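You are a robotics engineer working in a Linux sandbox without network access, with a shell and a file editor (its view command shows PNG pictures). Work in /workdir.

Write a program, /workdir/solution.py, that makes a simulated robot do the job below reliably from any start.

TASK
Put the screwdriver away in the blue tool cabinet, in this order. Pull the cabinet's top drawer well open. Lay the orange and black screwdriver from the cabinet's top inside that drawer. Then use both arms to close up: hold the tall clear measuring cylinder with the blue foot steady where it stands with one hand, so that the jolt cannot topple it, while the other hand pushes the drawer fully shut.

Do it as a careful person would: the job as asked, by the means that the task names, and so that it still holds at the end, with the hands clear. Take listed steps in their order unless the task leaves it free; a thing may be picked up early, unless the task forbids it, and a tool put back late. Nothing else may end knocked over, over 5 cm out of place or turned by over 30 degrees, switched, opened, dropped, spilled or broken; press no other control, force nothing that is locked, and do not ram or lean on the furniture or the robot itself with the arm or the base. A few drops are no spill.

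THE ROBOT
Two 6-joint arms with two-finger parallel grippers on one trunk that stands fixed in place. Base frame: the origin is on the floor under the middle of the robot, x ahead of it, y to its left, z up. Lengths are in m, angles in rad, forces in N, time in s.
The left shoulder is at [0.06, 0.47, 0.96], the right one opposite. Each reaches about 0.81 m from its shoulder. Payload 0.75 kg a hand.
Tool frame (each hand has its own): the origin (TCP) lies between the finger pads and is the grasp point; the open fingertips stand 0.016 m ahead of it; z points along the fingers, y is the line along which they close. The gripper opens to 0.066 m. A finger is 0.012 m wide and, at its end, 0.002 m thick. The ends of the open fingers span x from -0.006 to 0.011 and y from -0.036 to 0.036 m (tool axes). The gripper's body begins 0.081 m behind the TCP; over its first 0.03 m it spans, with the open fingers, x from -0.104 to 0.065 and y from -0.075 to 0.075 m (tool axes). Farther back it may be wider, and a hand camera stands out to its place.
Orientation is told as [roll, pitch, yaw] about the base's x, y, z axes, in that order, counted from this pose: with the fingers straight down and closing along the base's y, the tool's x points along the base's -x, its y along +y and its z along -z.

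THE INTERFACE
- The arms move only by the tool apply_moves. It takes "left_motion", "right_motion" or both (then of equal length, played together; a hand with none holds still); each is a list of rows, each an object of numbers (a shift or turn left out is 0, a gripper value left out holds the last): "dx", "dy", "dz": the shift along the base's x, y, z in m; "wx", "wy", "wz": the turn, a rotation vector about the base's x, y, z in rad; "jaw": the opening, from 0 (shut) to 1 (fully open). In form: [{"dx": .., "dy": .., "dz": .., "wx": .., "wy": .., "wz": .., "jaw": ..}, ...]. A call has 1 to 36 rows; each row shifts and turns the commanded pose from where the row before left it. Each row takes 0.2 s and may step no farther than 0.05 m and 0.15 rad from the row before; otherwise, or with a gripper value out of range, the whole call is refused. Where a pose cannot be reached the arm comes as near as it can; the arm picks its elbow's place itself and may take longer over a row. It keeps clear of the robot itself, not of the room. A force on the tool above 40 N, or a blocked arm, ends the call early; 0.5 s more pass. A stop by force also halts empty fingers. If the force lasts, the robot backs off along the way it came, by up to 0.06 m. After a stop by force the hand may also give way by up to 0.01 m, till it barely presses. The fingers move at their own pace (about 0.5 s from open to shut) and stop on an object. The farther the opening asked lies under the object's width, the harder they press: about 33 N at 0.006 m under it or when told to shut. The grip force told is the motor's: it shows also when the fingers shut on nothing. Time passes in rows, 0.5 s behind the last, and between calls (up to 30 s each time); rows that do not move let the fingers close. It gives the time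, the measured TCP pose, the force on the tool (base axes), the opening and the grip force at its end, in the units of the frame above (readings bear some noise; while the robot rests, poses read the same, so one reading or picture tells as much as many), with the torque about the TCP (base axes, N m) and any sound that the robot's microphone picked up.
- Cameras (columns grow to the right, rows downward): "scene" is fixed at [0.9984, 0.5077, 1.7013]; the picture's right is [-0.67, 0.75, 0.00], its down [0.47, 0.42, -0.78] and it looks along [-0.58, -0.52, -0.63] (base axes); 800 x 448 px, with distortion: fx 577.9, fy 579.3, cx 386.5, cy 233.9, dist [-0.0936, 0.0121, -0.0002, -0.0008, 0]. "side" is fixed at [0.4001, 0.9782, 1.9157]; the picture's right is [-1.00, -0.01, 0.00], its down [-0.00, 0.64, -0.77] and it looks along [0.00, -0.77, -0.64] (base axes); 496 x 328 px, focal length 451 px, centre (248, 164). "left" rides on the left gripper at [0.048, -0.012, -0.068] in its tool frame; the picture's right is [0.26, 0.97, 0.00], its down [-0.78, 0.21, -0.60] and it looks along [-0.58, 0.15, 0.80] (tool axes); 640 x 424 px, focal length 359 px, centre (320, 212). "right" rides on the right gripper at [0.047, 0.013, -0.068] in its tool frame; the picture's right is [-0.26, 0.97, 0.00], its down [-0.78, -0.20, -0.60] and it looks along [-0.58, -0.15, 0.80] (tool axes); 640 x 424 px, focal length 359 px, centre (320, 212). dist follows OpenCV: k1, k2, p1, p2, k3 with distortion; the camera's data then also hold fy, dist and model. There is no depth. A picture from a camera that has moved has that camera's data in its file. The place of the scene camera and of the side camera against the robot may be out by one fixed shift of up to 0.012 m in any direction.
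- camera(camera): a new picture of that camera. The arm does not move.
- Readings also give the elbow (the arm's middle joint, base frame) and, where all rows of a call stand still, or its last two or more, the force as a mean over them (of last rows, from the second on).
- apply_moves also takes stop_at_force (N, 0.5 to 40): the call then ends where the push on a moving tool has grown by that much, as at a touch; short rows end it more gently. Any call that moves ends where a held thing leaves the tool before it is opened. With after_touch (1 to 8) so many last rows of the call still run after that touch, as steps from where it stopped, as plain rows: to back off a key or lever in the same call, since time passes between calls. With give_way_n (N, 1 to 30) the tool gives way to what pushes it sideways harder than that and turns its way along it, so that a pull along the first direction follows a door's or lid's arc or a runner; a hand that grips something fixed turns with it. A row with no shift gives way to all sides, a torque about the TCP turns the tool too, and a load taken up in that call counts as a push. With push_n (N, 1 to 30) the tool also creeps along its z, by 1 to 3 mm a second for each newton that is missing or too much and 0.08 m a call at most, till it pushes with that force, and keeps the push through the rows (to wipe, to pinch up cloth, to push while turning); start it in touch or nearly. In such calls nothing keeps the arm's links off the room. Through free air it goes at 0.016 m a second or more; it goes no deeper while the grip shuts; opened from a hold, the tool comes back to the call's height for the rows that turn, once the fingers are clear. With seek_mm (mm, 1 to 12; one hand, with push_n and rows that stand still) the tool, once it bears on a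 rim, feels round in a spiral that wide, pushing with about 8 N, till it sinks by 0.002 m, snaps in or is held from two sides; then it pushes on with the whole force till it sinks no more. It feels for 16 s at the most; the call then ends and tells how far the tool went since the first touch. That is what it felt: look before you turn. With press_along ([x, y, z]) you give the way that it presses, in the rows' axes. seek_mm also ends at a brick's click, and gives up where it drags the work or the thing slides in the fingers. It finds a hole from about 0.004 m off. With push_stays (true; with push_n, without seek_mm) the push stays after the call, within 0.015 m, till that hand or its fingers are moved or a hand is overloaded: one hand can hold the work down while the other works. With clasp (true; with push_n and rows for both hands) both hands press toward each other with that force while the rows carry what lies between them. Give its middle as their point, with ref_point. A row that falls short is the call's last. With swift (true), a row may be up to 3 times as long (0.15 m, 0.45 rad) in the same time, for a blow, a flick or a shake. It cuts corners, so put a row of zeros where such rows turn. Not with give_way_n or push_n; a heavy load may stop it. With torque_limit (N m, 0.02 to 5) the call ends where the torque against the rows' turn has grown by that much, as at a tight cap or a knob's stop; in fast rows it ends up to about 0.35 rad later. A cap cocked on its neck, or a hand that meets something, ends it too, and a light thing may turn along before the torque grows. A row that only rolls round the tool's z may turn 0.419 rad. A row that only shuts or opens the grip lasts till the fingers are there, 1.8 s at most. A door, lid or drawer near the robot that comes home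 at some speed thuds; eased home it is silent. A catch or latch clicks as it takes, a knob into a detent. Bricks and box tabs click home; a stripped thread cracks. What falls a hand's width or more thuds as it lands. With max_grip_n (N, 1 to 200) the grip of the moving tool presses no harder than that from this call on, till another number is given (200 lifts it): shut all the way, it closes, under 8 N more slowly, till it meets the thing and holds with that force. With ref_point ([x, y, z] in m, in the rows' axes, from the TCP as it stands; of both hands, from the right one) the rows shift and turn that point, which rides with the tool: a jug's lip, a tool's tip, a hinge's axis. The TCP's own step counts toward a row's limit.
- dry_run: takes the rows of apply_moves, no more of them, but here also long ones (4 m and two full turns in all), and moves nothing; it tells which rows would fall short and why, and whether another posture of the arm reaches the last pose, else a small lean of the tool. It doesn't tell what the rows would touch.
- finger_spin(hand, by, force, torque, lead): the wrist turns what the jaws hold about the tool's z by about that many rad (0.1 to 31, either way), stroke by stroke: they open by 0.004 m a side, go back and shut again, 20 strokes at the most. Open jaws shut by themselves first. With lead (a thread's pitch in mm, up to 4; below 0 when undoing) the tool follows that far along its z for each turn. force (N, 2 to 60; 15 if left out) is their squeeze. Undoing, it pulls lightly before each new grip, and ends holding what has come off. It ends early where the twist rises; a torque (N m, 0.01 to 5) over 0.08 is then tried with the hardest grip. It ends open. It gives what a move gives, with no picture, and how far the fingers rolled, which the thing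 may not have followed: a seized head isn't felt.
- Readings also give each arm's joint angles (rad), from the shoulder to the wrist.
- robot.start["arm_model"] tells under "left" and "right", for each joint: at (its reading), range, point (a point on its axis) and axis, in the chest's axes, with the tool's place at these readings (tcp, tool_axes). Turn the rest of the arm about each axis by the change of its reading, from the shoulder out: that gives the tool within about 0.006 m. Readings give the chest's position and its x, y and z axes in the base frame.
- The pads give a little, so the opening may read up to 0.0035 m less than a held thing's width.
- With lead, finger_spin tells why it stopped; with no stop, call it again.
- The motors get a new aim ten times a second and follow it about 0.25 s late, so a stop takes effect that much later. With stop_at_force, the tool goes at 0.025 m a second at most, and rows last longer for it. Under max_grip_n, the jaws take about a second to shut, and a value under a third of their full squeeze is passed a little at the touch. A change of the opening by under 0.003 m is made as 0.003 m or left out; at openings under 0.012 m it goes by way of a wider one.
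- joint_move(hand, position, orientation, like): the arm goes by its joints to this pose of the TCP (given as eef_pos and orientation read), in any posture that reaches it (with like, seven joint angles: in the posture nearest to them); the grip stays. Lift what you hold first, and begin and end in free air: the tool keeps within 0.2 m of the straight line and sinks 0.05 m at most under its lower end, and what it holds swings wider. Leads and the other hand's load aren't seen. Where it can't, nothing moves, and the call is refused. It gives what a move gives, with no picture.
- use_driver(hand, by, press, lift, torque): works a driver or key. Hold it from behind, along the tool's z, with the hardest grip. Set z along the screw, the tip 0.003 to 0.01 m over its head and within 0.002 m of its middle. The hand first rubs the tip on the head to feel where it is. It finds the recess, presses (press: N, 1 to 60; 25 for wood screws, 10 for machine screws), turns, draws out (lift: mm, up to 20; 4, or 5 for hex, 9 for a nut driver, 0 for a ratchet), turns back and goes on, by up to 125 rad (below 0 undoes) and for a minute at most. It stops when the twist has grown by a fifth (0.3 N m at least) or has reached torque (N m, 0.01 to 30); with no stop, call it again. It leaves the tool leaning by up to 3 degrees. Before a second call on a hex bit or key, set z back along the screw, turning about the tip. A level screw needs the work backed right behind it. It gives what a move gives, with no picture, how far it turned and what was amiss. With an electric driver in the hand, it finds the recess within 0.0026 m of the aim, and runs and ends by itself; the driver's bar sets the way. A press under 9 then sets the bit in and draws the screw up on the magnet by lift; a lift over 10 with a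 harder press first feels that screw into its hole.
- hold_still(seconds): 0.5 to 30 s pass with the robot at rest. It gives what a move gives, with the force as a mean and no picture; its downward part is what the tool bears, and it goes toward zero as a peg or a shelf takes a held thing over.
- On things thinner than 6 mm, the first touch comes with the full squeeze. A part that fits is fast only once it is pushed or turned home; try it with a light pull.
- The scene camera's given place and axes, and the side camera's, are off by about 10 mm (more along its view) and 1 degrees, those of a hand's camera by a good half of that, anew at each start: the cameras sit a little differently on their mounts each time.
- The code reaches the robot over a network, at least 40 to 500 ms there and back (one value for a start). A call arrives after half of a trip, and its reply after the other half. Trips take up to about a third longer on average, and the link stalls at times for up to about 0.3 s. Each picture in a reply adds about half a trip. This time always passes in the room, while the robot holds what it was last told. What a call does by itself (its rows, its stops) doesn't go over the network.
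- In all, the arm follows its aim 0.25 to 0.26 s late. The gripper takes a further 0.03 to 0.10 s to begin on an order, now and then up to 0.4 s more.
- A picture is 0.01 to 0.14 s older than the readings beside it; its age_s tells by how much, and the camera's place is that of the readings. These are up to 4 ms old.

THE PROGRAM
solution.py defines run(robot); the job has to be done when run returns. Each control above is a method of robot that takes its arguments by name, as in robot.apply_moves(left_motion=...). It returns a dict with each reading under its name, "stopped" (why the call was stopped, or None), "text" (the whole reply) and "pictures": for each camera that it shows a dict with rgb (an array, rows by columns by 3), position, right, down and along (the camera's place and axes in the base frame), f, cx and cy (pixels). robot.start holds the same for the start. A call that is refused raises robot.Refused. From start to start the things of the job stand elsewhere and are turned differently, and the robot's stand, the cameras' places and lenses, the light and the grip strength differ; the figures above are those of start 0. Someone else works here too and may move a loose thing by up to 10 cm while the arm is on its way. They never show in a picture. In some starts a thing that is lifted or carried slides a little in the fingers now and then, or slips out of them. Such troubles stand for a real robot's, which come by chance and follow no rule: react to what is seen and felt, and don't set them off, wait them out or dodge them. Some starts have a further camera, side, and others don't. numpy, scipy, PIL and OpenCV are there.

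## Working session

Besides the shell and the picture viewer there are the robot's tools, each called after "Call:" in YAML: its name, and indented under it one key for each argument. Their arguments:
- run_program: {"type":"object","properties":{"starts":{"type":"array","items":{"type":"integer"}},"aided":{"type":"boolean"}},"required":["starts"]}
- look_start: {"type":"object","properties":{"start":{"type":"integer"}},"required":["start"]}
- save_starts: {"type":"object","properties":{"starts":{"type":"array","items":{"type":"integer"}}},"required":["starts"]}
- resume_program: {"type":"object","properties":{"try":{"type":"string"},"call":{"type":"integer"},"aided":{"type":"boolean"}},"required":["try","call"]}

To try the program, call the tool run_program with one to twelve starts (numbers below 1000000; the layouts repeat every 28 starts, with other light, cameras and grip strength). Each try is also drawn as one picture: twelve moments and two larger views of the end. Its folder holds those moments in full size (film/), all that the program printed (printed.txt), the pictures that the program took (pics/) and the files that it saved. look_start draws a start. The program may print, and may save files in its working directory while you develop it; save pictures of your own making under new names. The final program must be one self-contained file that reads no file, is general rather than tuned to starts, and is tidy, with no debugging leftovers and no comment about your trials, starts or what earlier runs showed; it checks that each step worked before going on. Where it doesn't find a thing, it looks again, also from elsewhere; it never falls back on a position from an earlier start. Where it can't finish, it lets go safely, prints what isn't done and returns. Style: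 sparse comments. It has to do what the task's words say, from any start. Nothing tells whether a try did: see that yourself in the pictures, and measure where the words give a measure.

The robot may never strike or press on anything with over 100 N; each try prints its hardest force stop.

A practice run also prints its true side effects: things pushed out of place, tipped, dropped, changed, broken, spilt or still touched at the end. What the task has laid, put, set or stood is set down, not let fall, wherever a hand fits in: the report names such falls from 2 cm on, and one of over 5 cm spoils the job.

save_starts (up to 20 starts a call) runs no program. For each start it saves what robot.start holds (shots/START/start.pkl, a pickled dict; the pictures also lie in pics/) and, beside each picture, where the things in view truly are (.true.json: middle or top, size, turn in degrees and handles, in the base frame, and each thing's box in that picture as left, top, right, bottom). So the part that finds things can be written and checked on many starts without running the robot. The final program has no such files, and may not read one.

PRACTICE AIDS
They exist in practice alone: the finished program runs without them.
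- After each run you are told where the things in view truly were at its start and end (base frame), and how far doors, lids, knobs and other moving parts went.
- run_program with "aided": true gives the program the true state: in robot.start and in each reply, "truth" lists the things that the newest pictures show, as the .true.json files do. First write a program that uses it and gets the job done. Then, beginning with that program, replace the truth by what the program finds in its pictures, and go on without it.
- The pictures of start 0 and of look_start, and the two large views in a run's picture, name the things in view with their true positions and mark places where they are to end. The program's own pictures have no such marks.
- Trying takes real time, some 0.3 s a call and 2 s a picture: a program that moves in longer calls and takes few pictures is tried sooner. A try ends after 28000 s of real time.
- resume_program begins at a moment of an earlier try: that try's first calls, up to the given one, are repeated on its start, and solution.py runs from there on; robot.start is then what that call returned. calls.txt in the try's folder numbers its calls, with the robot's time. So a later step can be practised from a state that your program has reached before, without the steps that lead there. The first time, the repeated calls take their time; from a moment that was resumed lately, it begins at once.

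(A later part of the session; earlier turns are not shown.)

View /workdir/pics/scenes1.png

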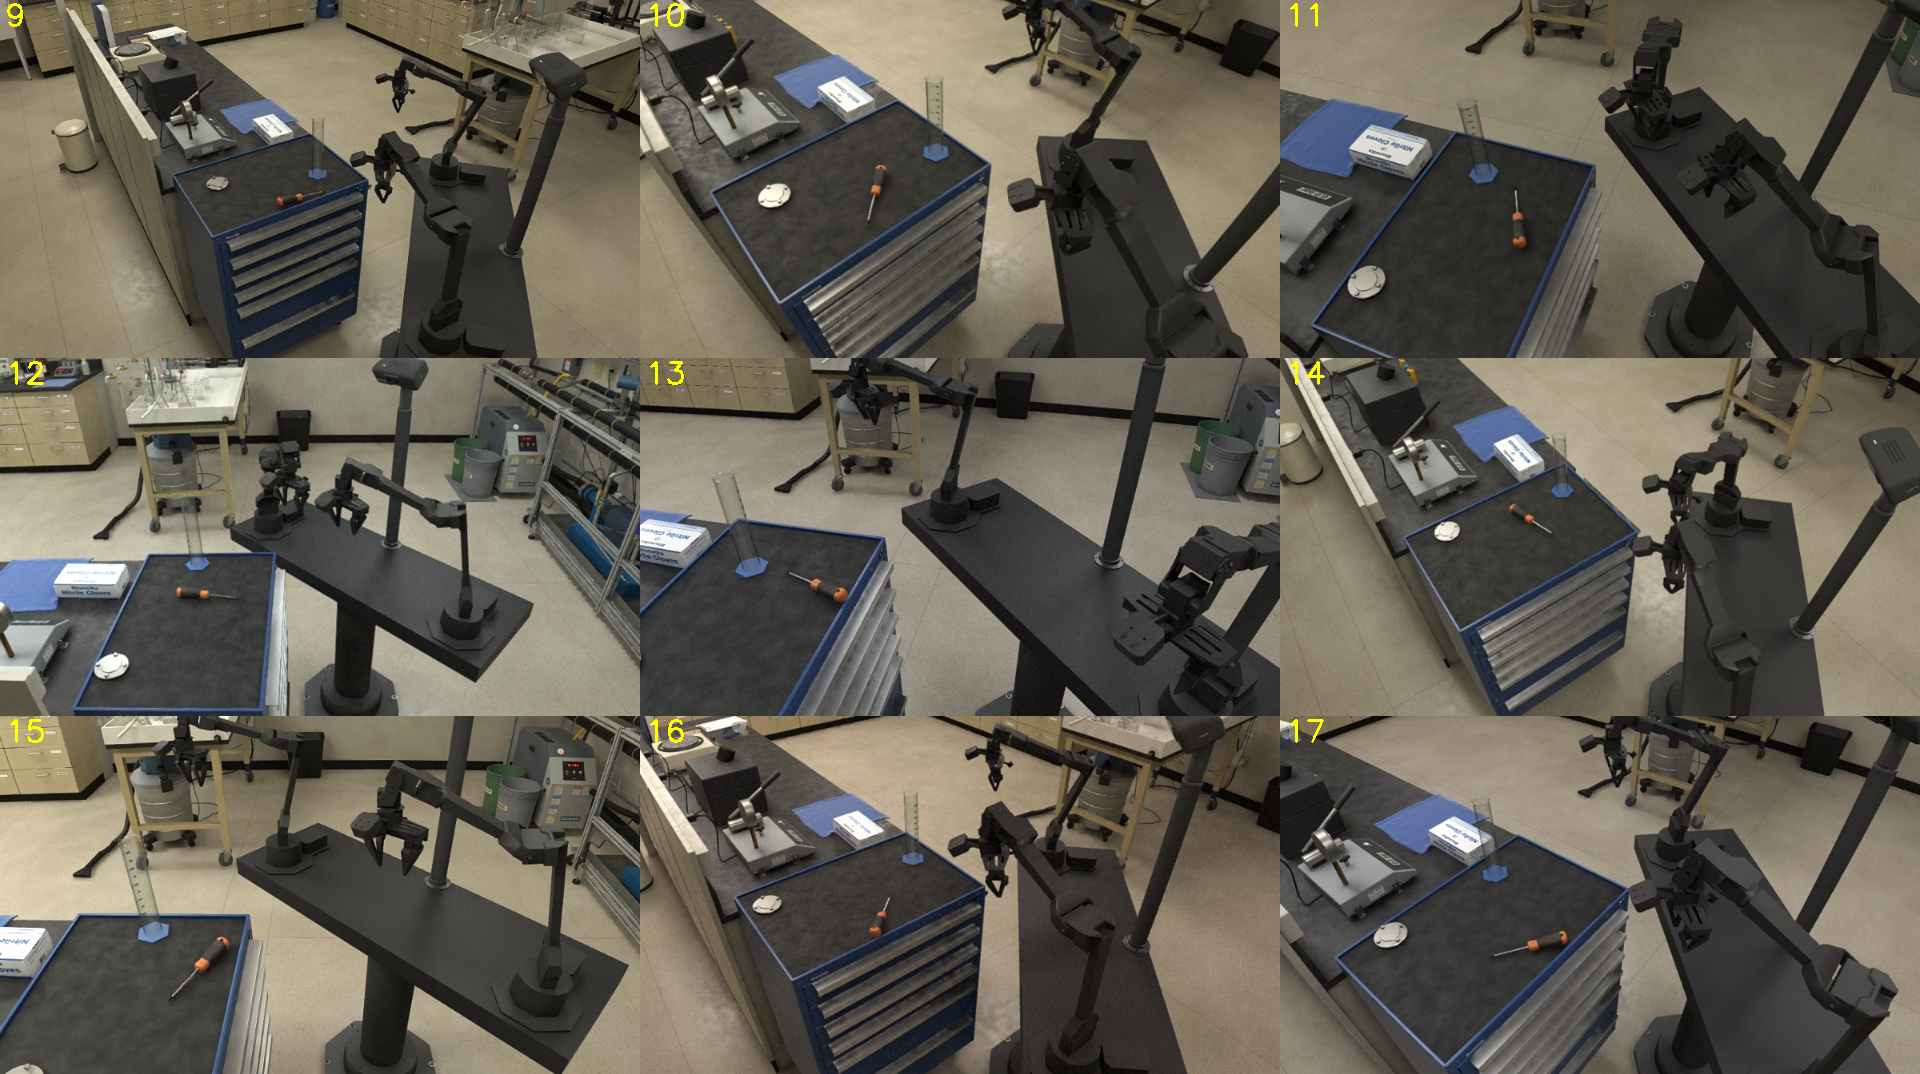

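View /workdir/pics/scenes2.png

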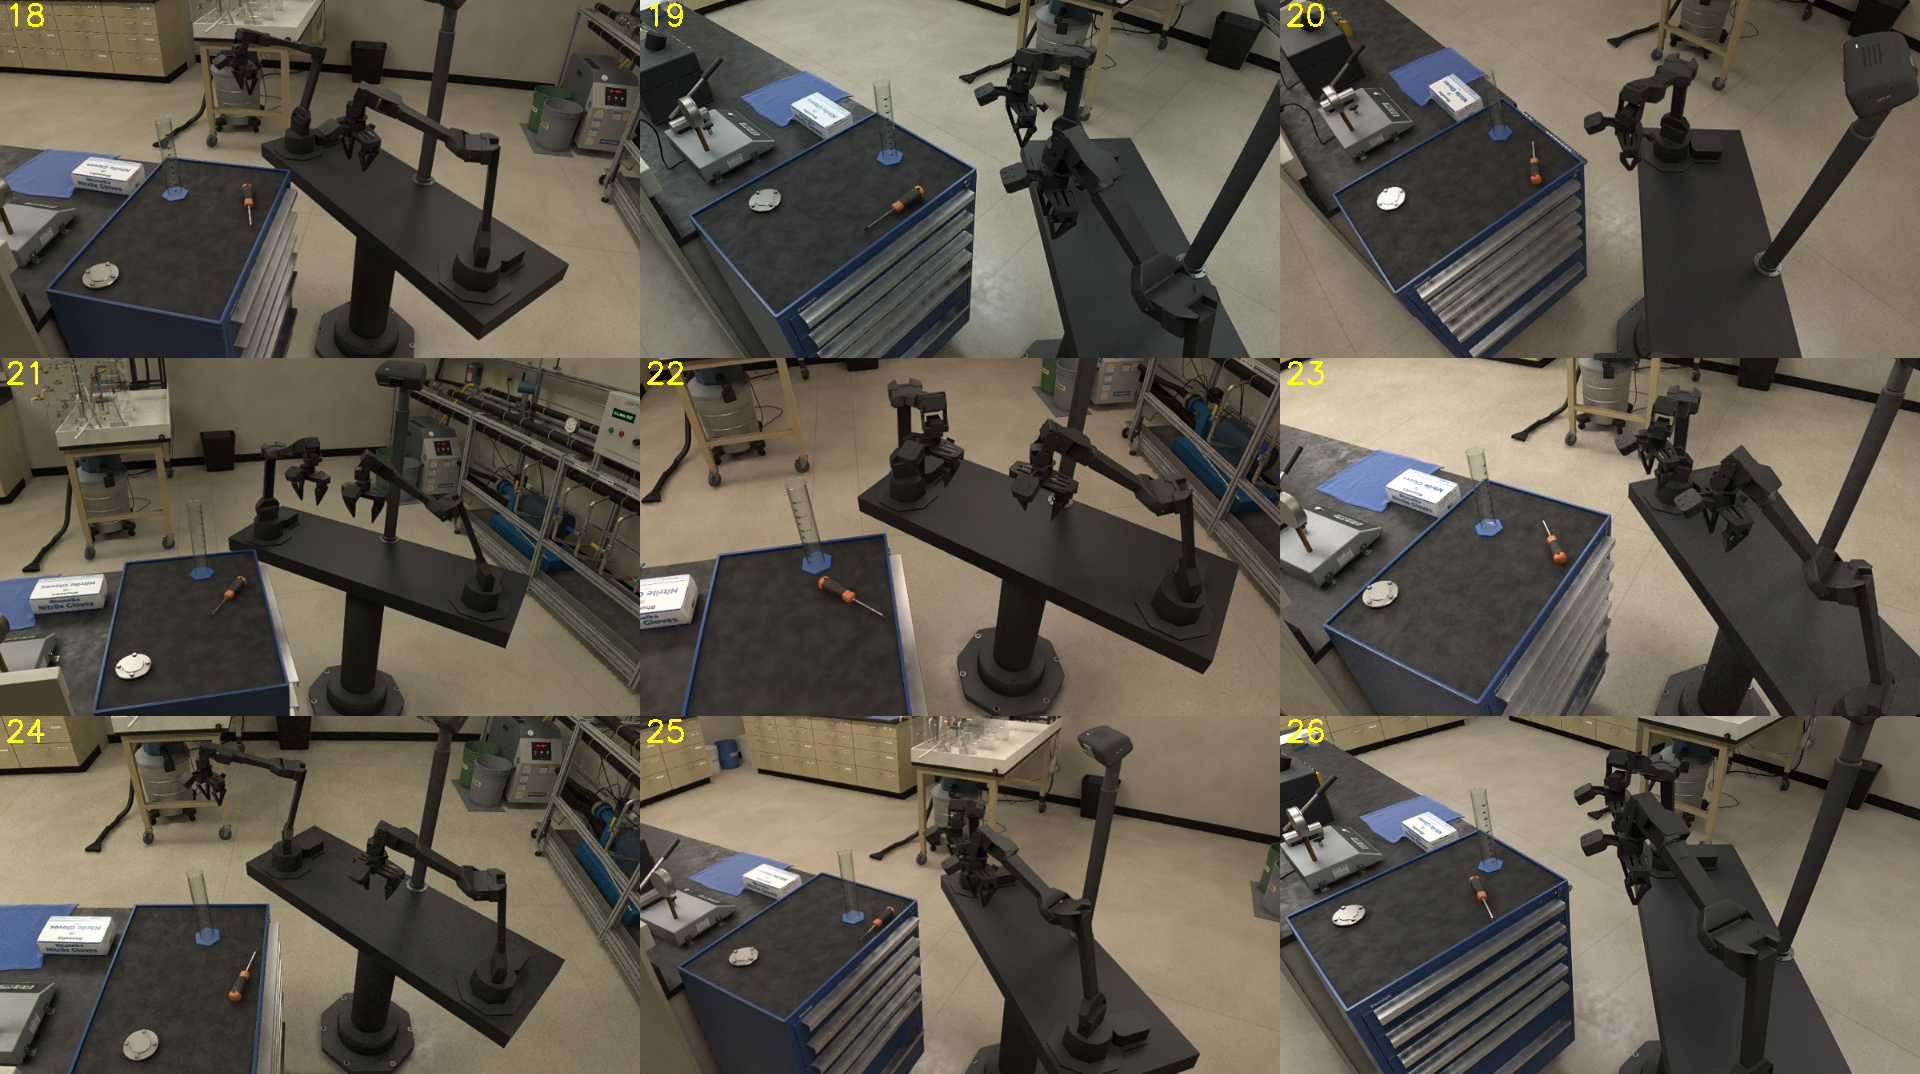

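```bash
cd /workdir; python3 - <<'E'
import cv2,numpy as np,pickle
for s in range(0,40,3):
    d=pickle.load(open(f'shots/{s}/start.pkl','rb'))
    print(s,{c:(p['rgb'].shape[:2],round(p['f']),np.round(p['position'],2).tolist(), 'dist' in p) for c,p in d['pictures'].items()})
ims=[]
for s,box in ((18,(200,330,400,448)),(21,(260,330,460,448)),(23,(220,330,420,448)),(7,(60,320,260,438))):
    im=cv2.imread(f'shots/{s}/pics/000_scene.png'); x0,y0,x1,y1=box
    ims.append(cv2.resize(im[y0:y1,x0:x1],None,fx=4,fy=4,interpolation=cv2.INTER_CUBIC))
cv2.imwrite('pics/z.png',np.vstack([np.hstack(ims[:2]),np.hstack(ims[2:])]))
ims=[cv2.imread(f'shots/{s}/pics/000_{c}.png') for s,c in ((3,'left'),(16,'left'),(8,'right'),(12,'right'))]
cv2.imwrite('pics/z2.png',np.vstack([np.hstack(ims[:2]),np.hstack(ims[2:])]))
E
```

```text
0 {'scene': ((448, 800), 578, [1.0, 0.51, 1.7], True), 'right': ((424, 640), 359, [0.22, -0.63, 1.22], False), 'left': ((424, 640), 359, [0.26, 0.17, 1.23], False), 'side': ((328, 496), 451, [0.4, 0.98, 1.92], False)}
3 {'scene': ((448, 800), 532, [0.77, 0.55, 1.7], True), 'right': ((424, 640), 359, [0.2, -0.65, 1.22], False), 'left': ((424, 640), 359, [0.23, 0.07, 1.23], False), 'side': ((328, 496), 368, [-0.17, -0.64, 1.7], False)}
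6 {'scene': ((448, 800), 552, [0.29, 0.83, 1.6], True), 'right': ((424, 640), 359, [0.26, -0.16, 1.23], False), 'left': ((424, 640), 359, [0.23, 0.08, 1.23], False), 'side': ((328, 496), 451, [1.23, 0.53, 1.6], False)}
9 {'scene': ((448, 800), 578, [0.23, 1.42, 2.05], True), 'right': ((424, 640), 359, [0.25, -0.46, 1.23], False), 'left': ((424, 640), 359, [0.25, 0.18, 1.23], False), 'side': ((328, 496), 450, [0.64, 0.8, 1.63], False)}
12 {'scene': ((448, 800), 578, [1.2, 0.89, 1.87], True), 'right': ((424, 640), 359, [0.23, -0.08, 1.23], False), 'left': ((424, 640), 359, [0.21, 0.12, 1.23], False), 'side': ((328, 496), 390, [0.42, 0.84, 1.75], False)}
15 {'scene': ((448, 800), 578, [0.98, 0.65, 1.67], True), 'right': ((424, 640), 359, [0.23, -0.62, 1.22], False), 'left': ((424, 640), 359, [0.21, 0.12, 1.23], False), 'side': ((328, 496), 378, [-0.06, -0.73, 1.67], False)}
18 {'scene': ((448, 800), 578, [1.0, 1.0, 1.78], True), 'right': ((424, 640), 359, [0.25, -0.46, 1.23], False), 'left': ((424, 640), 359, [0.26, 0.17, 1.23], False), 'side': ((328, 496), 370, [0.22, 0.85, 1.59], False)}
21 {'scene': ((448, 800), 578, [1.52, 0.65, 1.81], True), 'right': ((424, 640), 359, [0.21, -0.12, 1.23], False), 'left': ((424, 640), 359, [0.23, 0.07, 1.23], False), 'side': ((328, 496), 406, [0.4, 0.64, 1.88], False)}
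24 {'scene': ((448, 800), 578, [1.09, 0.68, 1.99], True), 'right': ((424, 640), 359, [0.22, -0.63, 1.22], False), 'left': ((424, 640), 359, [0.22, 0.11, 1.23], False), 'side': ((328, 496), 345, [-0.08, -0.64, 1.75], False)}
27 {'scene': ((448, 800), 578, [0.73, 0.75, 1.79], True), 'right': ((424, 640), 359, [0.21, -0.13, 1.23], False), 'left': ((424, 640), 359, [0.23, 0.07, 1.23], False), 'side': ((328, 496), 396, [0.15, 0.65, 1.79], False)}
30 {'scene': ((448, 800), 578, [0.98, 0.58, 1.76], True), 'right': ((424, 640), 359, [0.22, -0.1, 1.23], False), 'left': ((424, 640), 359, [0.25, 0.19, 1.23], False), 'side': ((328, 496), 451, [1.07, 1.48, 1.92], False)}
33 {'scene': ((448, 800), 578, [0.08, 0.88, 1.89], True), 'right': ((424, 640), 359, [0.19, -0.66, 1.22], False), 'left': ((424, 640), 359, [0.22, 0.1, 1.23], False), 'side': ((328, 496), 451, [0.89, 0.82, 1.89], False)}
36 {'scene': ((448, 800), 578, [0.66, 0.82, 1.77], True), 'right': ((424, 640), 359, [0.23, -0.09, 1.23], False), 'left': ((424, 640), 359, [0.25, 0.18, 1.23], False), 'side': ((328, 496), 451, [0.3, 1.38, 2.28], False)}
39 {'scene': ((448, 800), 578, [1.05, 0.81, 2.08], True), 'right': ((424, 640), 359, [0.24, -0.2, 1.23], False), 'left': ((424, 640), 359, [0.25, 0.46, 1.23], False), 'side': ((328, 496), 451, [0.32, 0.93, 2.08], False)}
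```

View /workdir/pics/z.png

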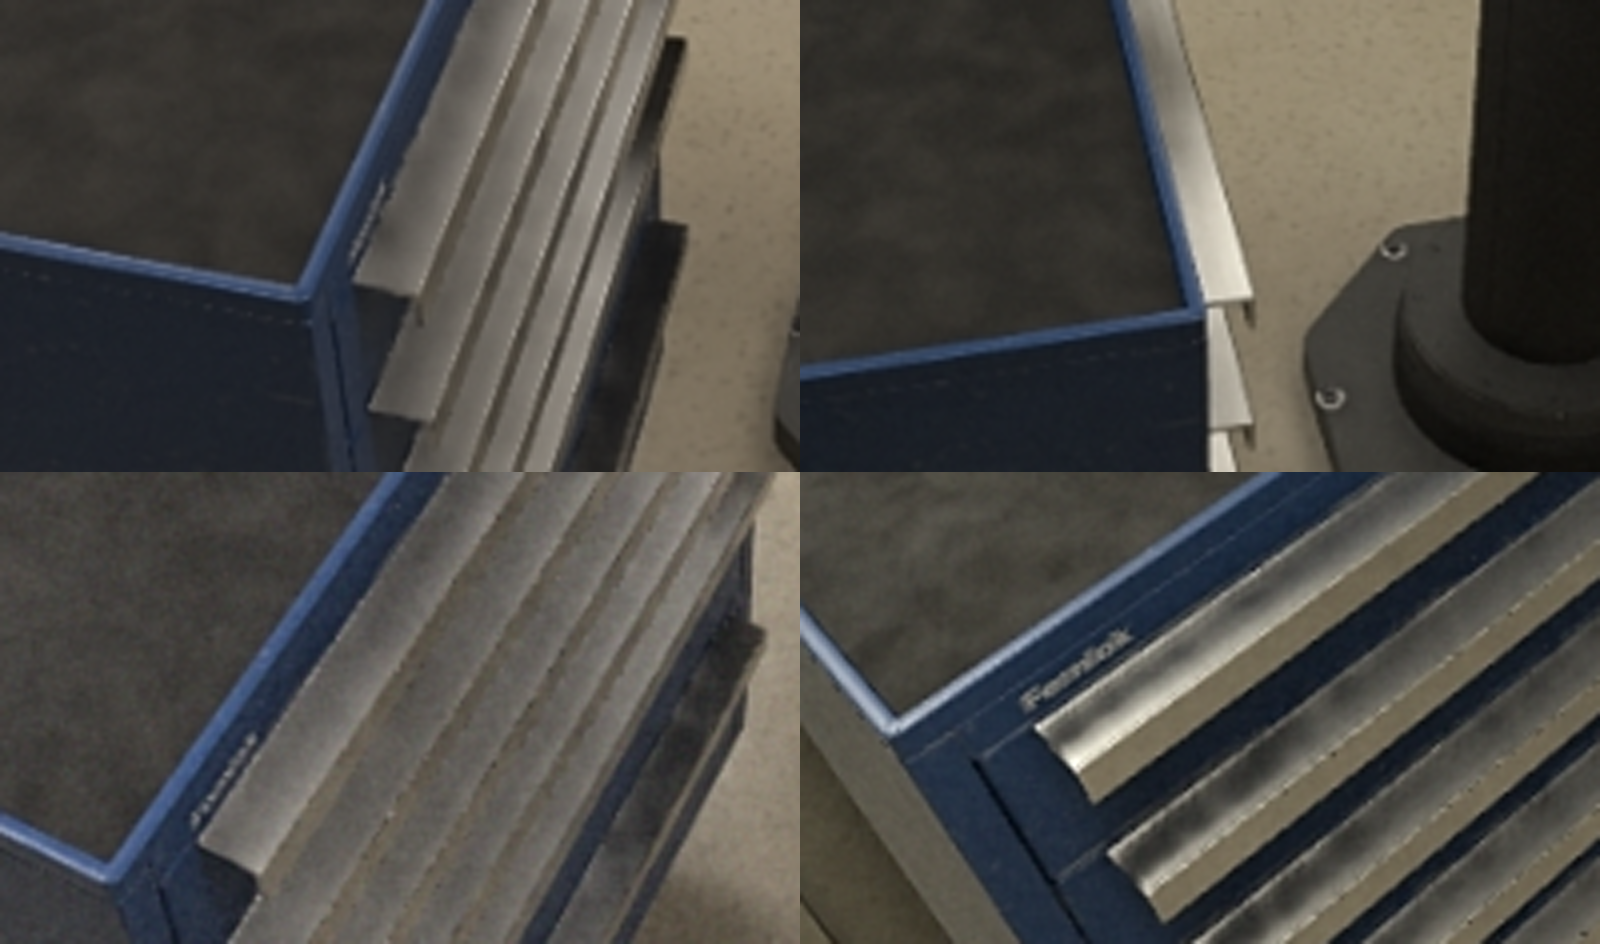

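View /workdir/pics/z2.png

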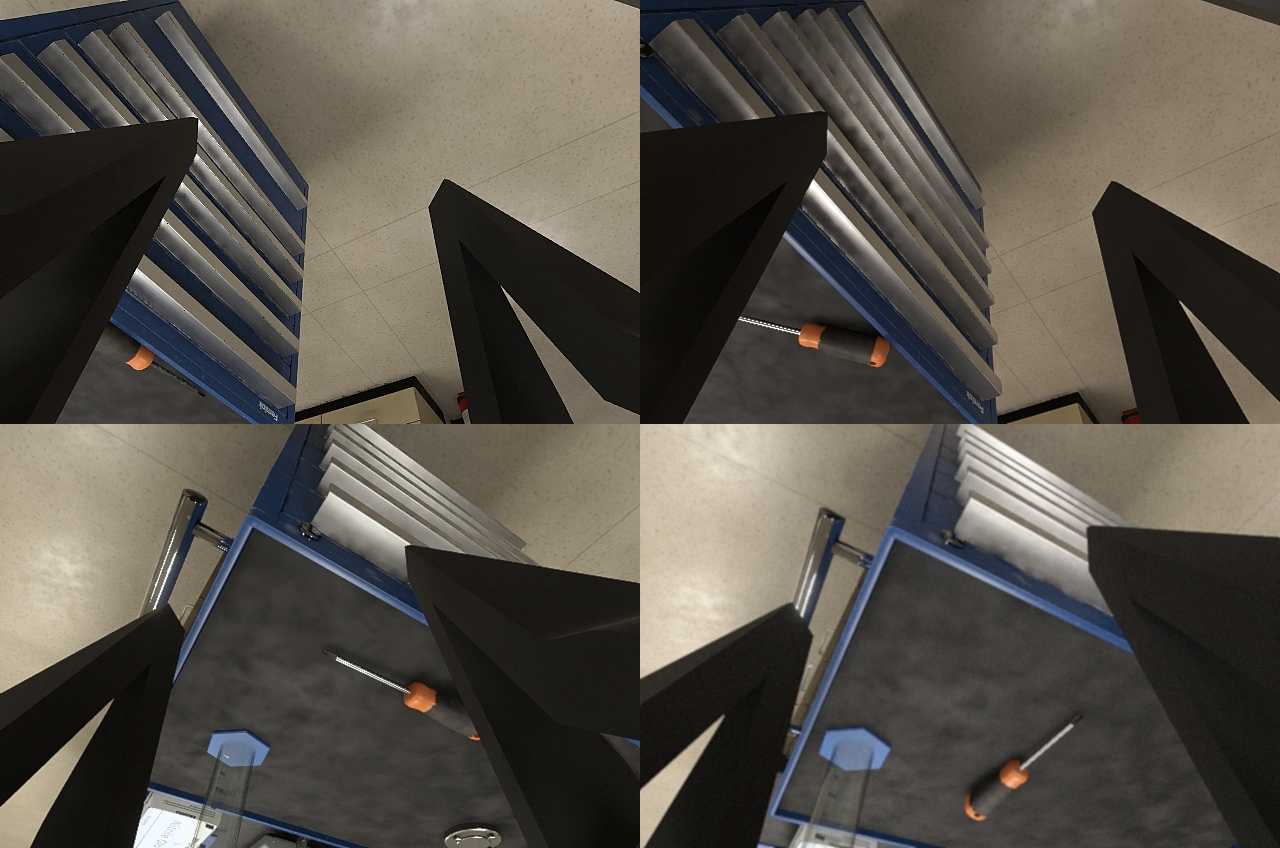

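```bash
cd /workdir; cat > dev.py <<'E'
import numpy as np, cv2, pickle, json
def load(s):
    d=pickle.load(open(f'/workdir/shots/{s}/start.pkl','rb'))
    t=json.load(open(f'/workdir/shots/{s}/pics/000_scene.true.json'))['things']
    return d,things(t)
def things(t):
    return dict(dr=[x for x in t if 'drawer' in x['name']][0],sd=[x for x in t if 'screw' in x['name']][0],cy=[x for x in t if 'cyl' in x['name']][0])
def proj(p,P):
    P=np.asarray(P,float); R=np.array([p['right'],p['down'],p['along']])
    q=(P-np.array(p['position']))@R.T
    x=q[...,0]/q[...,2]; y=q[...,1]/q[...,2]
    if 'dist' in p:
        k1,k2,p1,p2,k3=p['dist']; r2=x*x+y*y; g=1+k1*r2+k2*r2**2+k3*r2**3
        x,y=x*g+2*p1*x*y+p2*(r2+2*x*x), y*g+p1*(r2+2*y*y)+2*p2*x*y
    return np.stack([p['cx']+p['f']*x,p['cy']+p.get('fy',p['f'])*y],-1)
def cab(T):
    h=np.array(T['dr']['handles'][0]); a=np.array(T['dr']['axis']); a/=np.linalg.norm(a); u=np.array([-a[1],a[0],0])
    h=h-a*T['dr']['now']
    return h,a,u
def rect(p,o,e1,e2,r1,r2,res):
    A,B=np.meshgrid(np.arange(r1[0],r1[1],res),np.arange(r2[0],r2[1],res))
    uv=proj(p,o+A[...,None]*e1+B[...,None]*e2).astype(np.float32)
    return cv2.remap(np.ascontiguousarray(p['rgb'][...,::-1]),uv[...,0],uv[...,1],cv2.INTER_LINEAR)
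def grid(im,r1,r2,res,step=0.1):
    for v in np.arange(np.ceil(r1[0]/step)*step,r1[1],step):
        x=int(round((v-r1[0])/res)); cv2.line(im,(x,0),(x,im.shape[0]),(0,200,200),1); cv2.putText(im,f'{v:.2f}',(x+2,12),0,.4,(0,255,255))
    for v in np.arange(np.ceil(r2[0]/step)*step,r2[1],step):
        y=int(round((v-r2[0])/res)); cv2.line(im,(0,y),(im.shape[1],y),(0,200,200),1); cv2.putText(im,f'{v:.2f}',(2,y-2),0,.4,(0,255,255))
    return im
E
python3 - <<'E'
from dev import *
ims=[]
for s in (7,18,19,23):
    d,T=load(s); h,a,u=cab(T); o=h.copy(); o[2]=0.96
    im=rect(d['pictures']['scene'],o,u,a,(-.45,.45),(-.55,.1),.001); ims.append(grid(im,(-.45,.45),(-.55,.1),.001))
cv2.imwrite('pics/z.png',np.vstack([np.hstack(ims[:2]),np.hstack(ims[2:])]))
ims=[]
for s,z in ((18,.83),(9,.83),(21,.83),(20,.83)):
    d,T=load(s)
    im=rect(d['pictures']['scene'],np.array([0,0,z]),np.array([0,1.,0]),np.array([1.,0,0]),(-.7,.7),(-.3,.3),.0015); im=cv2.convertScaleAbs(im,alpha=1.6); ims.append(grid(im,(-.7,.7),(-.3,.3),.0015))
cv2.imwrite('pics/z2.png',np.vstack([np.hstack(ims[:2]),np.hstack(ims[2:])]))
E
```

```text
(no output)
```

View /workdir/pics/z.png

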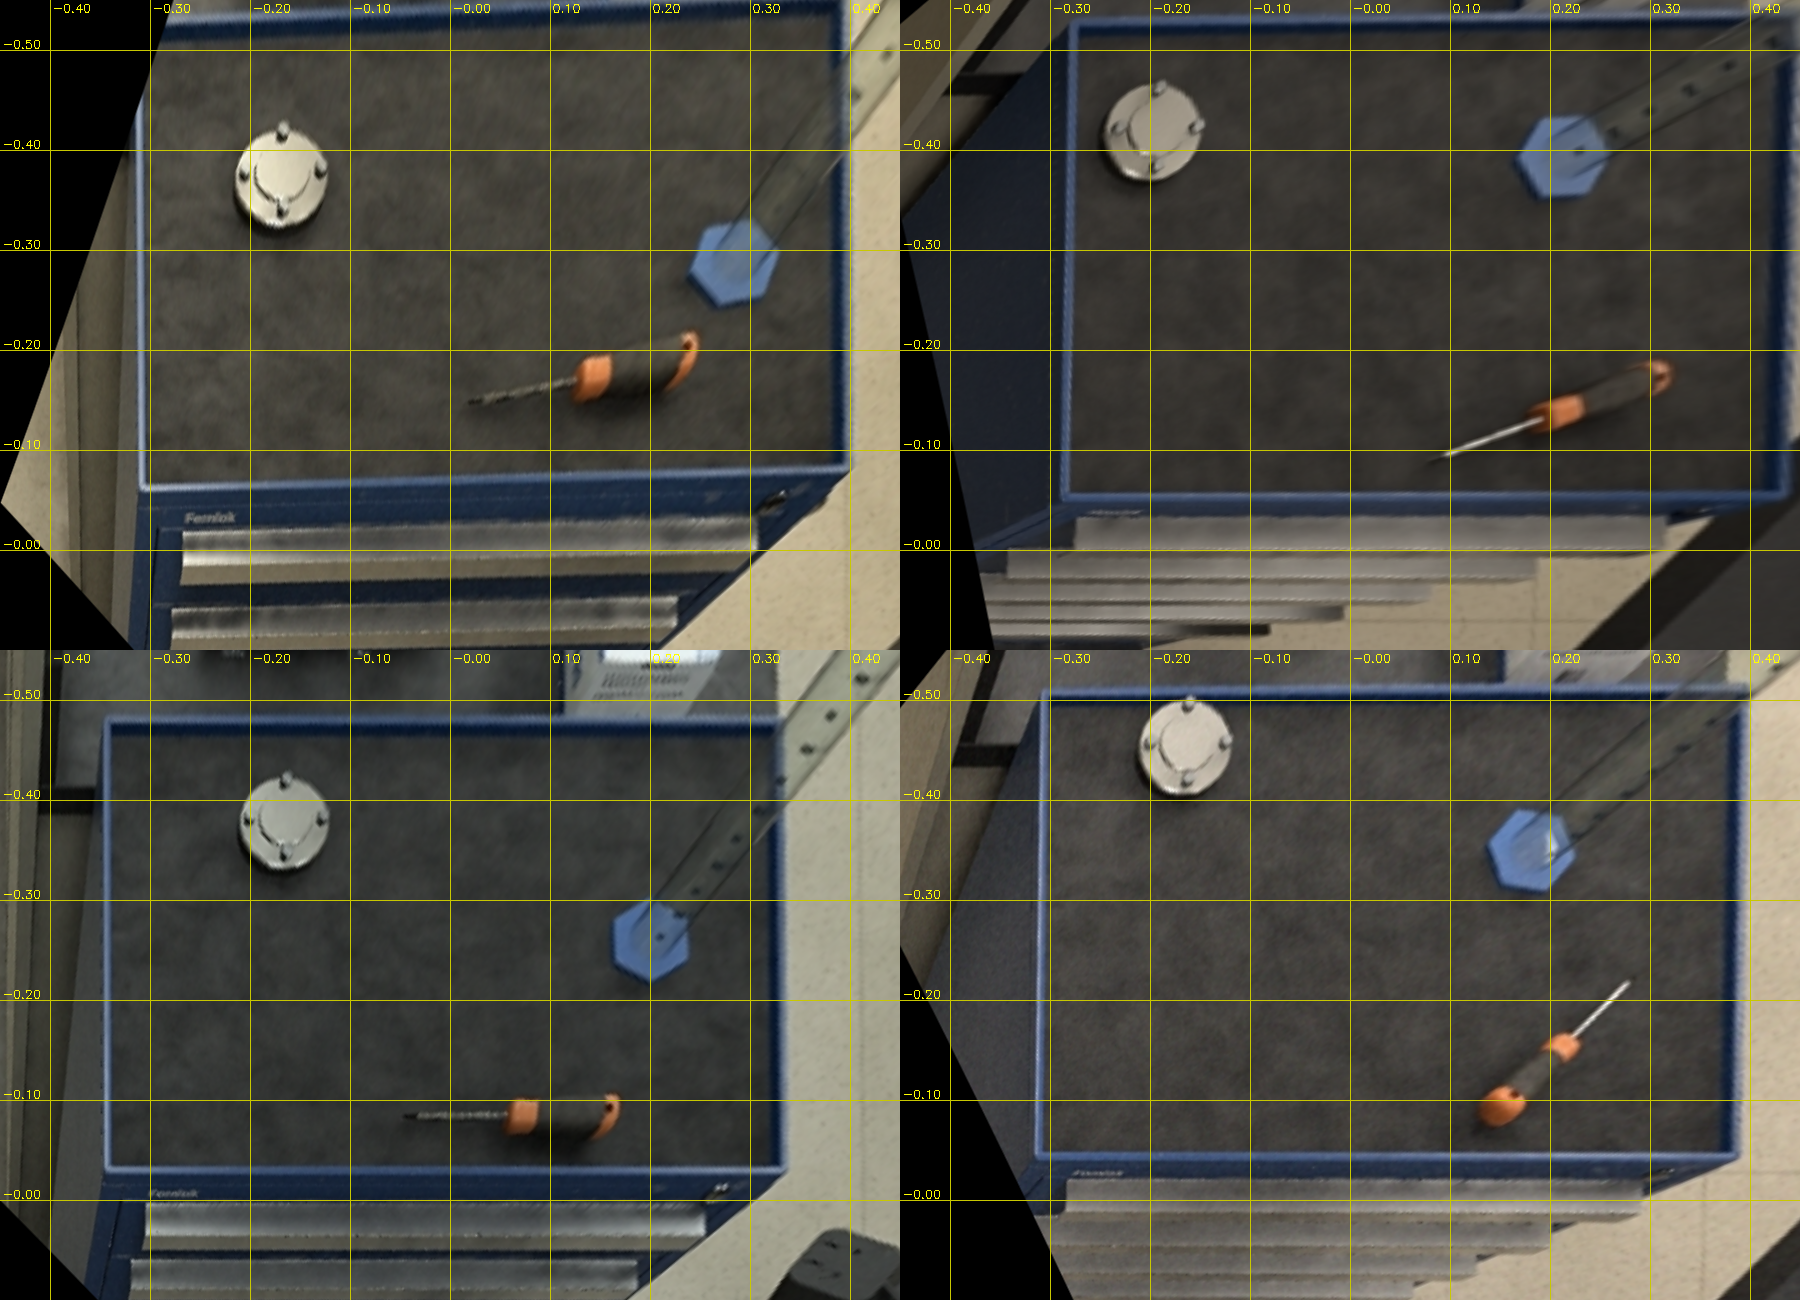

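View /workdir/pics/z2.png

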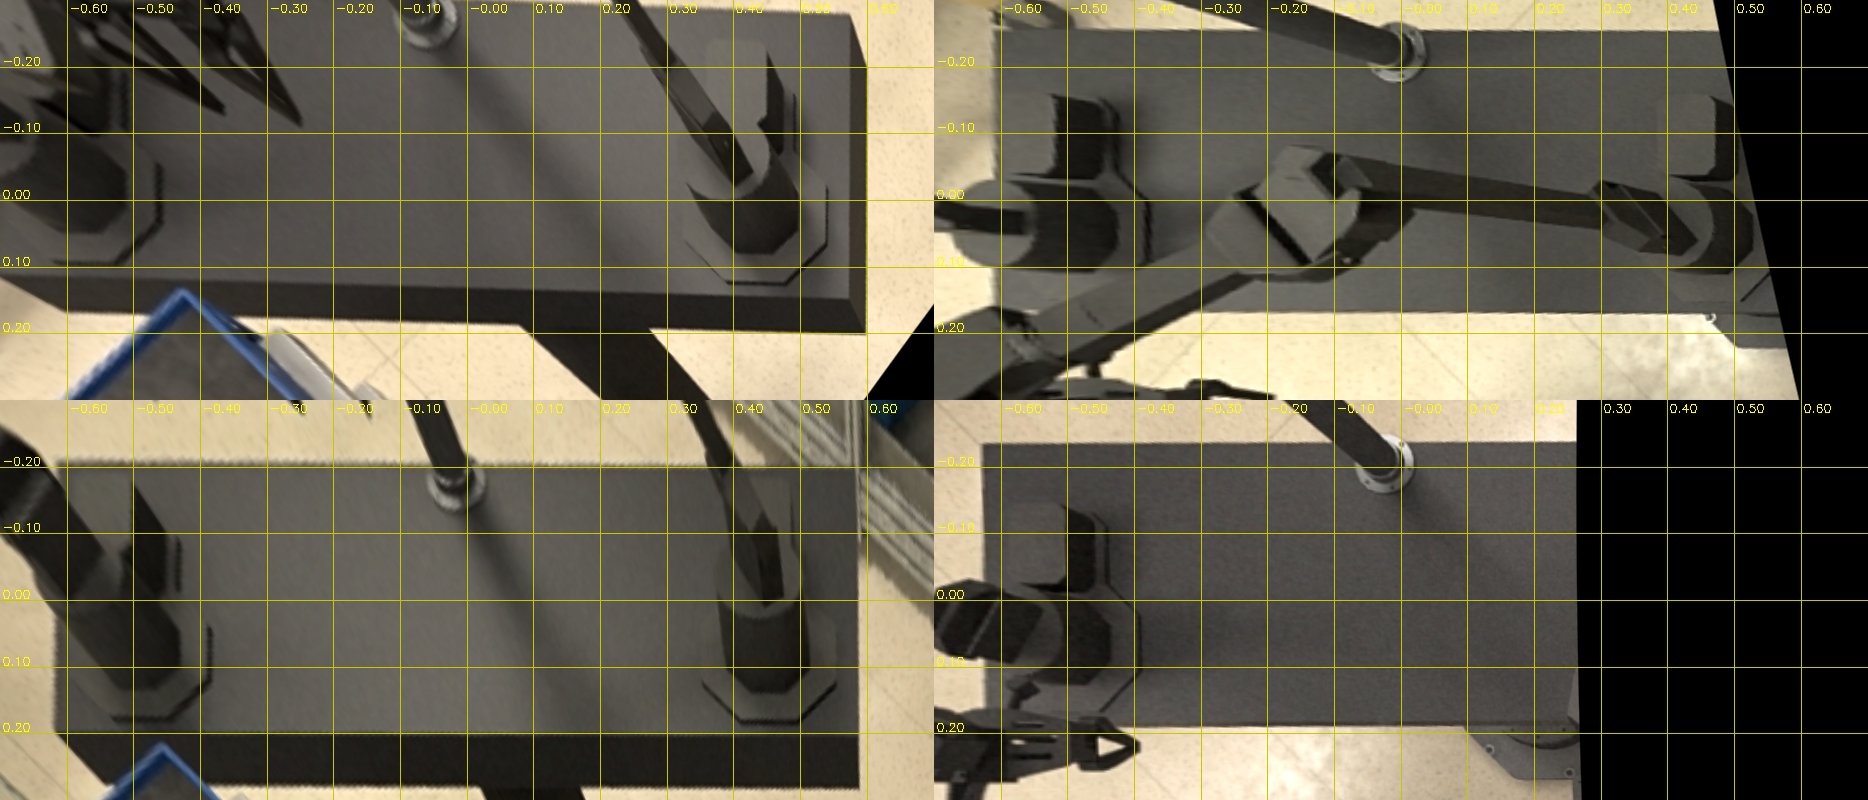

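```bash
cd /workdir; mkdir -p exp; cat > exp/base.py <<'E'
import math, pickle, time
import numpy as np, cv2
from scipy.spatial.transform import Rotation as Rot
DOWN = np.diag([-1., 1., -1.])
Z = np.array([0, 0, 1.])
SH = {'left': np.array([.06, .47, .96]), 'right': np.array([.06, -.47, .96])}
SG = {'left': -1, 'right': 1}
L1, L2, L3, OFF = .3058, .3, .1997, .1962
def rz(a): c, s = math.cos(a), math.sin(a); return np.array([[c, -s, 0], [s, c, 0], [0, 0, 1.]])
def ry(a): c, s = math.cos(a), math.sin(a); return np.array([[c, 0, s], [0, 1., 0], [-s, 0, c]])
def unit(v): v = np.asarray(v, float); return v / np.linalg.norm(v)
def wrap(a): return (a + np.pi) % (2 * np.pi) - np.pi
def tool(head, pitch, roll=0.): return rz(head) @ ry(np.pi / 2 + pitch) @ rz(roll)
def ik(hand, p, R, flip=False):
    w = p - L3 * R[:, 2] - SH[hand]; s = SG[hand]
    h = math.atan2(w[1], w[0]); r = math.hypot(w[0], w[1]); d = math.hypot(r, w[2])
    if not .06 < d < L1 + L2: return None
    t = math.atan2(r, w[2])
    a = t - math.acos((L1 * L1 + d * d - L2 * L2) / (2 * L1 * d)); b = t + math.acos((L2 * L2 + d * d - L1 * L1) / (2 * L2 * d))
    M = (rz(h) @ ry(b)).T @ R
    q5 = math.acos(np.clip(M[2, 2], -1, 1)); q4 = math.atan2(M[1, 2], M[0, 2]); q6 = math.atan2(M[2, 1], -M[2, 0])
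    if flip: q5, q4, q6 = -q5, wrap(q4 + np.pi), wrap(q6 + np.pi)
    return np.array([s * h, a - OFF, 0, b - a + OFF, s * q4, q5, s * q6])
def euler(R): return Rot.from_matrix(R @ DOWN).as_euler('xyz')
class Bot:
    def __init__(s, robot):
        s.r = robot; s.last = robot.start; s.log = []; s.rec('start', robot.start)
    def rec(s, tag, rep):
        s.last = rep if 'left_eef_pos' in rep else s.last
        s.log.append((tag, dict(rep)))
    def save(s): pickle.dump(s.log, open('log.pkl', 'wb'))
    def pose(s, h): return np.array(s.last[h + '_eef_pos']), Rot.from_euler('xyz', s.last[h + '_orientation']).as_matrix() @ DOWN
    def show(s, tag, h):
        l = s.last; print(tag, h, 't', l['time'], l[h + '_eef_pos'], l[h + '_orientation'], 'F', l[h + '_wrist_force'], 'w', l[h + '_width'], l[h + '_grip_force'], 'q', l[h + '_joint angles'], 'STOP', l['stopped'], list(l.get('pictures', {})))
    def rows(s, h, d, w=(0, 0, 0), jaw=None, step=.04, turn=.12, still=0, tag='mv', **kw):
        d = np.array(d, float); w = np.array(w, float)
        n = max(1, math.ceil(np.linalg.norm(d) / step), math.ceil(np.linalg.norm(w) / turn))
        row = dict(zip(('dx', 'dy', 'dz', 'wx', 'wy', 'wz'), map(float, np.r_[d, w] / n)))
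        if jaw is not None: row['jaw'] = jaw
        rows = [row] * n + [{'dx': 0.}] * still
        for i in range(0, len(rows), 36):
            s.rec(tag, s.r.apply_moves(**{h + '_motion': rows[i:i + 36]}, **kw))
            if s.last['stopped']: break
        s.show(tag, h)
        return s.last
    def go(s, h, p, R, **kw):
        p0, R0 = s.pose(h)
        return s.rows(h, p - p0, Rot.from_matrix(R @ R0.T).as_rotvec(), **kw)
    def jm(s, h, p, R, flip=False, tag='jm'):
        q = ik(h, p, R, flip); print('  want', np.round(p, 4), np.round(euler(R), 3), None if q is None else q.round(3))
        s.rec(tag, s.r.joint_move(hand=h, position=[float(v) for v in p], orientation=[float(v) for v in euler(R)], like=[float(v) for v in q])); s.show(tag, h)
    def cam(s, c, tag=None):
        rep = s.r.camera(camera=c); s.rec(tag or 'cam_' + c, rep); return rep['pictures'][c]
def truth(rep):
    t = rep['truth']; t = t['things'] if isinstance(t, dict) else t
    return dict(dr=[x for x in t if 'drawer' in x['name']][0], sd=[x for x in t if 'screw' in x['name']][0], cy=[x for x in t if 'cyl' in x['name']][0])
def cabf(T):
    h = np.array(T['dr']['handles'][0]); a = unit(T['dr']['axis']); u = np.array([-a[1], a[0], 0])
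    return h - a * T['dr']['now'], a, u
D = np.radians
E
cat > exp/e1.py <<'E'
def run(robot):
    b = Bot(robot)
    try:
        print(robot.start['truth'])
        T = truth(robot.start); h, a, u = cabf(T)
        r = b.rows('right', (0, 0, 0), still=2); print(r['text']); print([k for k in r])
        p = h + u * .40 + a * .02; p[2] = 1.05
        b.jm('right', p, tool(D(50), D(60))); print(b.last['text'])
        b.cam('right'); print(b.log[-1][1].keys(), b.log[-1][1]['text'])
        p[2] = .91
        b.go('right', p, tool(D(50), D(60))); b.cam('right')
        b.go('right', p + a * .05, tool(D(40), D(60))); b.cam('right')
        p = h + a * .13 - u * .1; p[2] = 1.05
        b.jm('left', p, tool(D(-45), D(60))); b.cam('left')
        p = h + a * .10 - u * .1; p[2] = .94
        b.jm('left', p, tool(D(-45), D(20), D(90)), flip=True); b.cam('left'); b.cam('right'); b.cam('scene')
        p = h + a * .05 - u * .1; p[2] = .915
        b.go('left', p, tool(D(-45), D(10), D(90))); b.cam('left'); b.cam('right'); b.cam('scene')
    finally:
        b.save()
E
cat exp/base.py exp/e1.py > solution.py
python3 - <<'E'
import sys; sys.path.insert(0,'/workdir/exp')
from base import *
d=pickle.load(open('/workdir/shots/0/start.pkl','rb'))
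for h in ('left','right'):
    R=Rot.from_euler('xyz',d[h+'_orientation']).as_matrix()@DOWN
    print(ik(h,np.array(d[h+'_eef_pos']),R).round(3),d[h+'_joint angles'])
E
```

```text
[ 0.869  0.144  0.     1.035 -0.002  1.972  0.866] [0.867, 0.145, 0.0, 1.033, 0.0, 1.972, 0.864]
[-7.020e-01 -2.310e-01  0.000e+00  1.499e+00  1.000e-03  1.904e+00
 -7.020e-01] [-0.702, -0.23, 0.0, 1.499, 0.0, 1.904, -0.703]
```

Call:
run_program:
  starts: [16]
  aided: true

```text
start 16: the program ran to its end; ended at 20 s after 17 calls; force stops 0; side effects: none; picture: runs/003_start16/film.png
truly, at the start (base frame, m): top tool cabinet drawer middle [0.637, 0.07, 0.872], slid to 0.0 (shut 0.0, open 0.375); cross screwdriver middle [0.61, 0.107, 0.975], turned -91.0 degrees; 250 ml measuring cylinder middle [0.572, -0.218, 1.09], turned -112.0 degrees
truly, at the end (base frame, m): top tool cabinet drawer middle [0.637, 0.07, 0.872], slid to 0.0 (shut 0.0, open 0.375); cross screwdriver middle [0.61, 0.107, 0.975], turned -91.0 degrees; 250 ml measuring cylinder middle [0.572, -0.218, 1.09], turned -112.0 degrees; second tool cabinet drawer middle [0.637, 0.07, 0.779], slid to 0.0 (shut 0.0, open 0.375); third tool cabinet drawer middle [0.637, 0.07, 0.685], slid to 0.0 (shut 0.0, open 0.375); fourth tool cabinet drawer middle [0.637, 0.07, 0.592], slid to 0.0 (shut 0.0, open 0.375)
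truly, parts that move: top tool cabinet drawer slides from 0 (shut) to 375 (open) mm: 0 at the start, 0 to 0 on the way, 0 at the end; second tool cabinet drawer slides from 0 (shut) to 375 (open) mm: 0 at the start, 0 to 0 on the way, 0 at the end; third tool cabinet drawer slides from 0 (shut) to 375 (open) mm: 0 at the start, 0 to 0 on the way, 0 at the end; fourth tool cabinet drawer slides from 0 (shut) to 375 (open) mm: 0 at the start, 0 to 0 on the way, 0 at the end
t', 'time', 'left_eef_pos', 'left_orientation', 'left_wrist_force', 'left_mean force', 'left_wrist_torque', 'left_width', 'left_grip_force', 'left_joint angles', 'left_elbow', 'right_eef_pos', 'right_orientation', 'right_wrist_force', 'right_mean force', 'right_wrist_torque', 'right_width', 'right_grip_force', 'right_joint angles', 'right_elbow', "right joints allow a turn about the tool's z of", 'chest position', 'chest axes', 'truth', 'pictures']
  want [ 0.225  -0.0837  1.05  ] [ 0.    -0.524  0.873] [ 1.256 -0.102  0.     1.812 -0.232  0.953  0.472]
jm right t 3.9 [0.2262, -0.0847, 1.0502] [0.002, -0.518, 0.866] F [0.5, 1.7, 7.2] w 0.066 0.0 q [1.251, -0.101, 0.0, 1.808, -0.229, 0.96, 0.471] STOP None []
time: 3.9
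left_eef_pos: [0.2829, 0.213, 1.1885]
left_orientation: [0.007, 0.007, -0.002]
left_wrist_force: [3.1, -4.0, 5.5]
left_wrist_torque: [0.25, 0.15, 0.05]
left_width: 0.066
left_grip_force: 0.0
left_joint angles: [0.855, 0.042, 0.0, 1.075, 0.002, 2.033, 0.853]
left_elbow: [0.1071, 0.4149, 1.257]
right_eef_pos: [0.2262, -0.0847, 1.0502]
right_orientation: [0.002, -0.518, 0.866]
right_wrist_force: [0.5, 1.7, 7.2]
right_wrist_torque: [-0.3, 0.19, -0.11]
right_width: 0.066
right_grip_force: 0.0
right_joint angles: [1.251, -0.101, 0.0, 1.808, -0.229, 0.96, 0.471]
right_elbow: [0.0689, -0.4422, 1.2638]
chest position: [-0.0001, 0.0, 0.9601]
chest axes: [[1.0, 0.0, 0.0], [0.0, 1.0, 0.0], [0.0, 0.0, 1.0]]
dict_keys(['stopped', 'text', 'taken', 'truth', 'pictures']) taken
mv right t 6.2 [0.225, -0.0829, 0.9121] [-0.005, -0.522, 0.871] F [1.1, 2.5, 7.2] w 0.066 0.0 q [1.26, 0.068, 0.0, 2.105, -0.403, 0.517, 0.695] STOP None []
mv right t 8.2 [0.1887, -0.0531, 0.9023] [-0.005, -0.52, 0.711] F [-1.3, -14.8, 0.6] w 0.066 0.0 q [1.422, 0.169, 0.0, 2.002, -0.578, 0.646, 1.124] STOP None []
  want [0.5008 0.3476 1.05  ] [ 0.    -0.524 -0.785] [ 0.139  0.054  0.     1.628  0.353  1.055 -0.759]
jm left t 11.2 [0.5003, 0.3477, 1.0494] [0.002, -0.515, -0.788] F [2.0, -0.4, 7.3] w 0.066 0.1 q [0.141, 0.056, 0.0, 1.625, 0.344, 1.063, -0.752] STOP None []
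  want [0.522  0.3264 0.94  ] [ 1.222  0.    -2.356] [ 0.033  0.255  0.     2.174 -1.14  -0.785 -0.886]
jm left t 14.9 [0.5229, 0.3257, 0.9393] [1.22, 0.0, -2.351] F [3.9, -1.3, 6.0] w 0.066 0.1 q [0.037, 0.257, 0.0, 2.173, -1.131, -0.777, -0.89] STOP None []
mv left t 18.0 [0.5514, 0.2941, 0.9083] [1.373, -0.011, -2.363] F [-11.2, 2.1, 6.6] w 0.066 0.1 q [0.103, 0.48, 0.0, 2.08, -0.873, -0.953, -1.119] STOP None []
```

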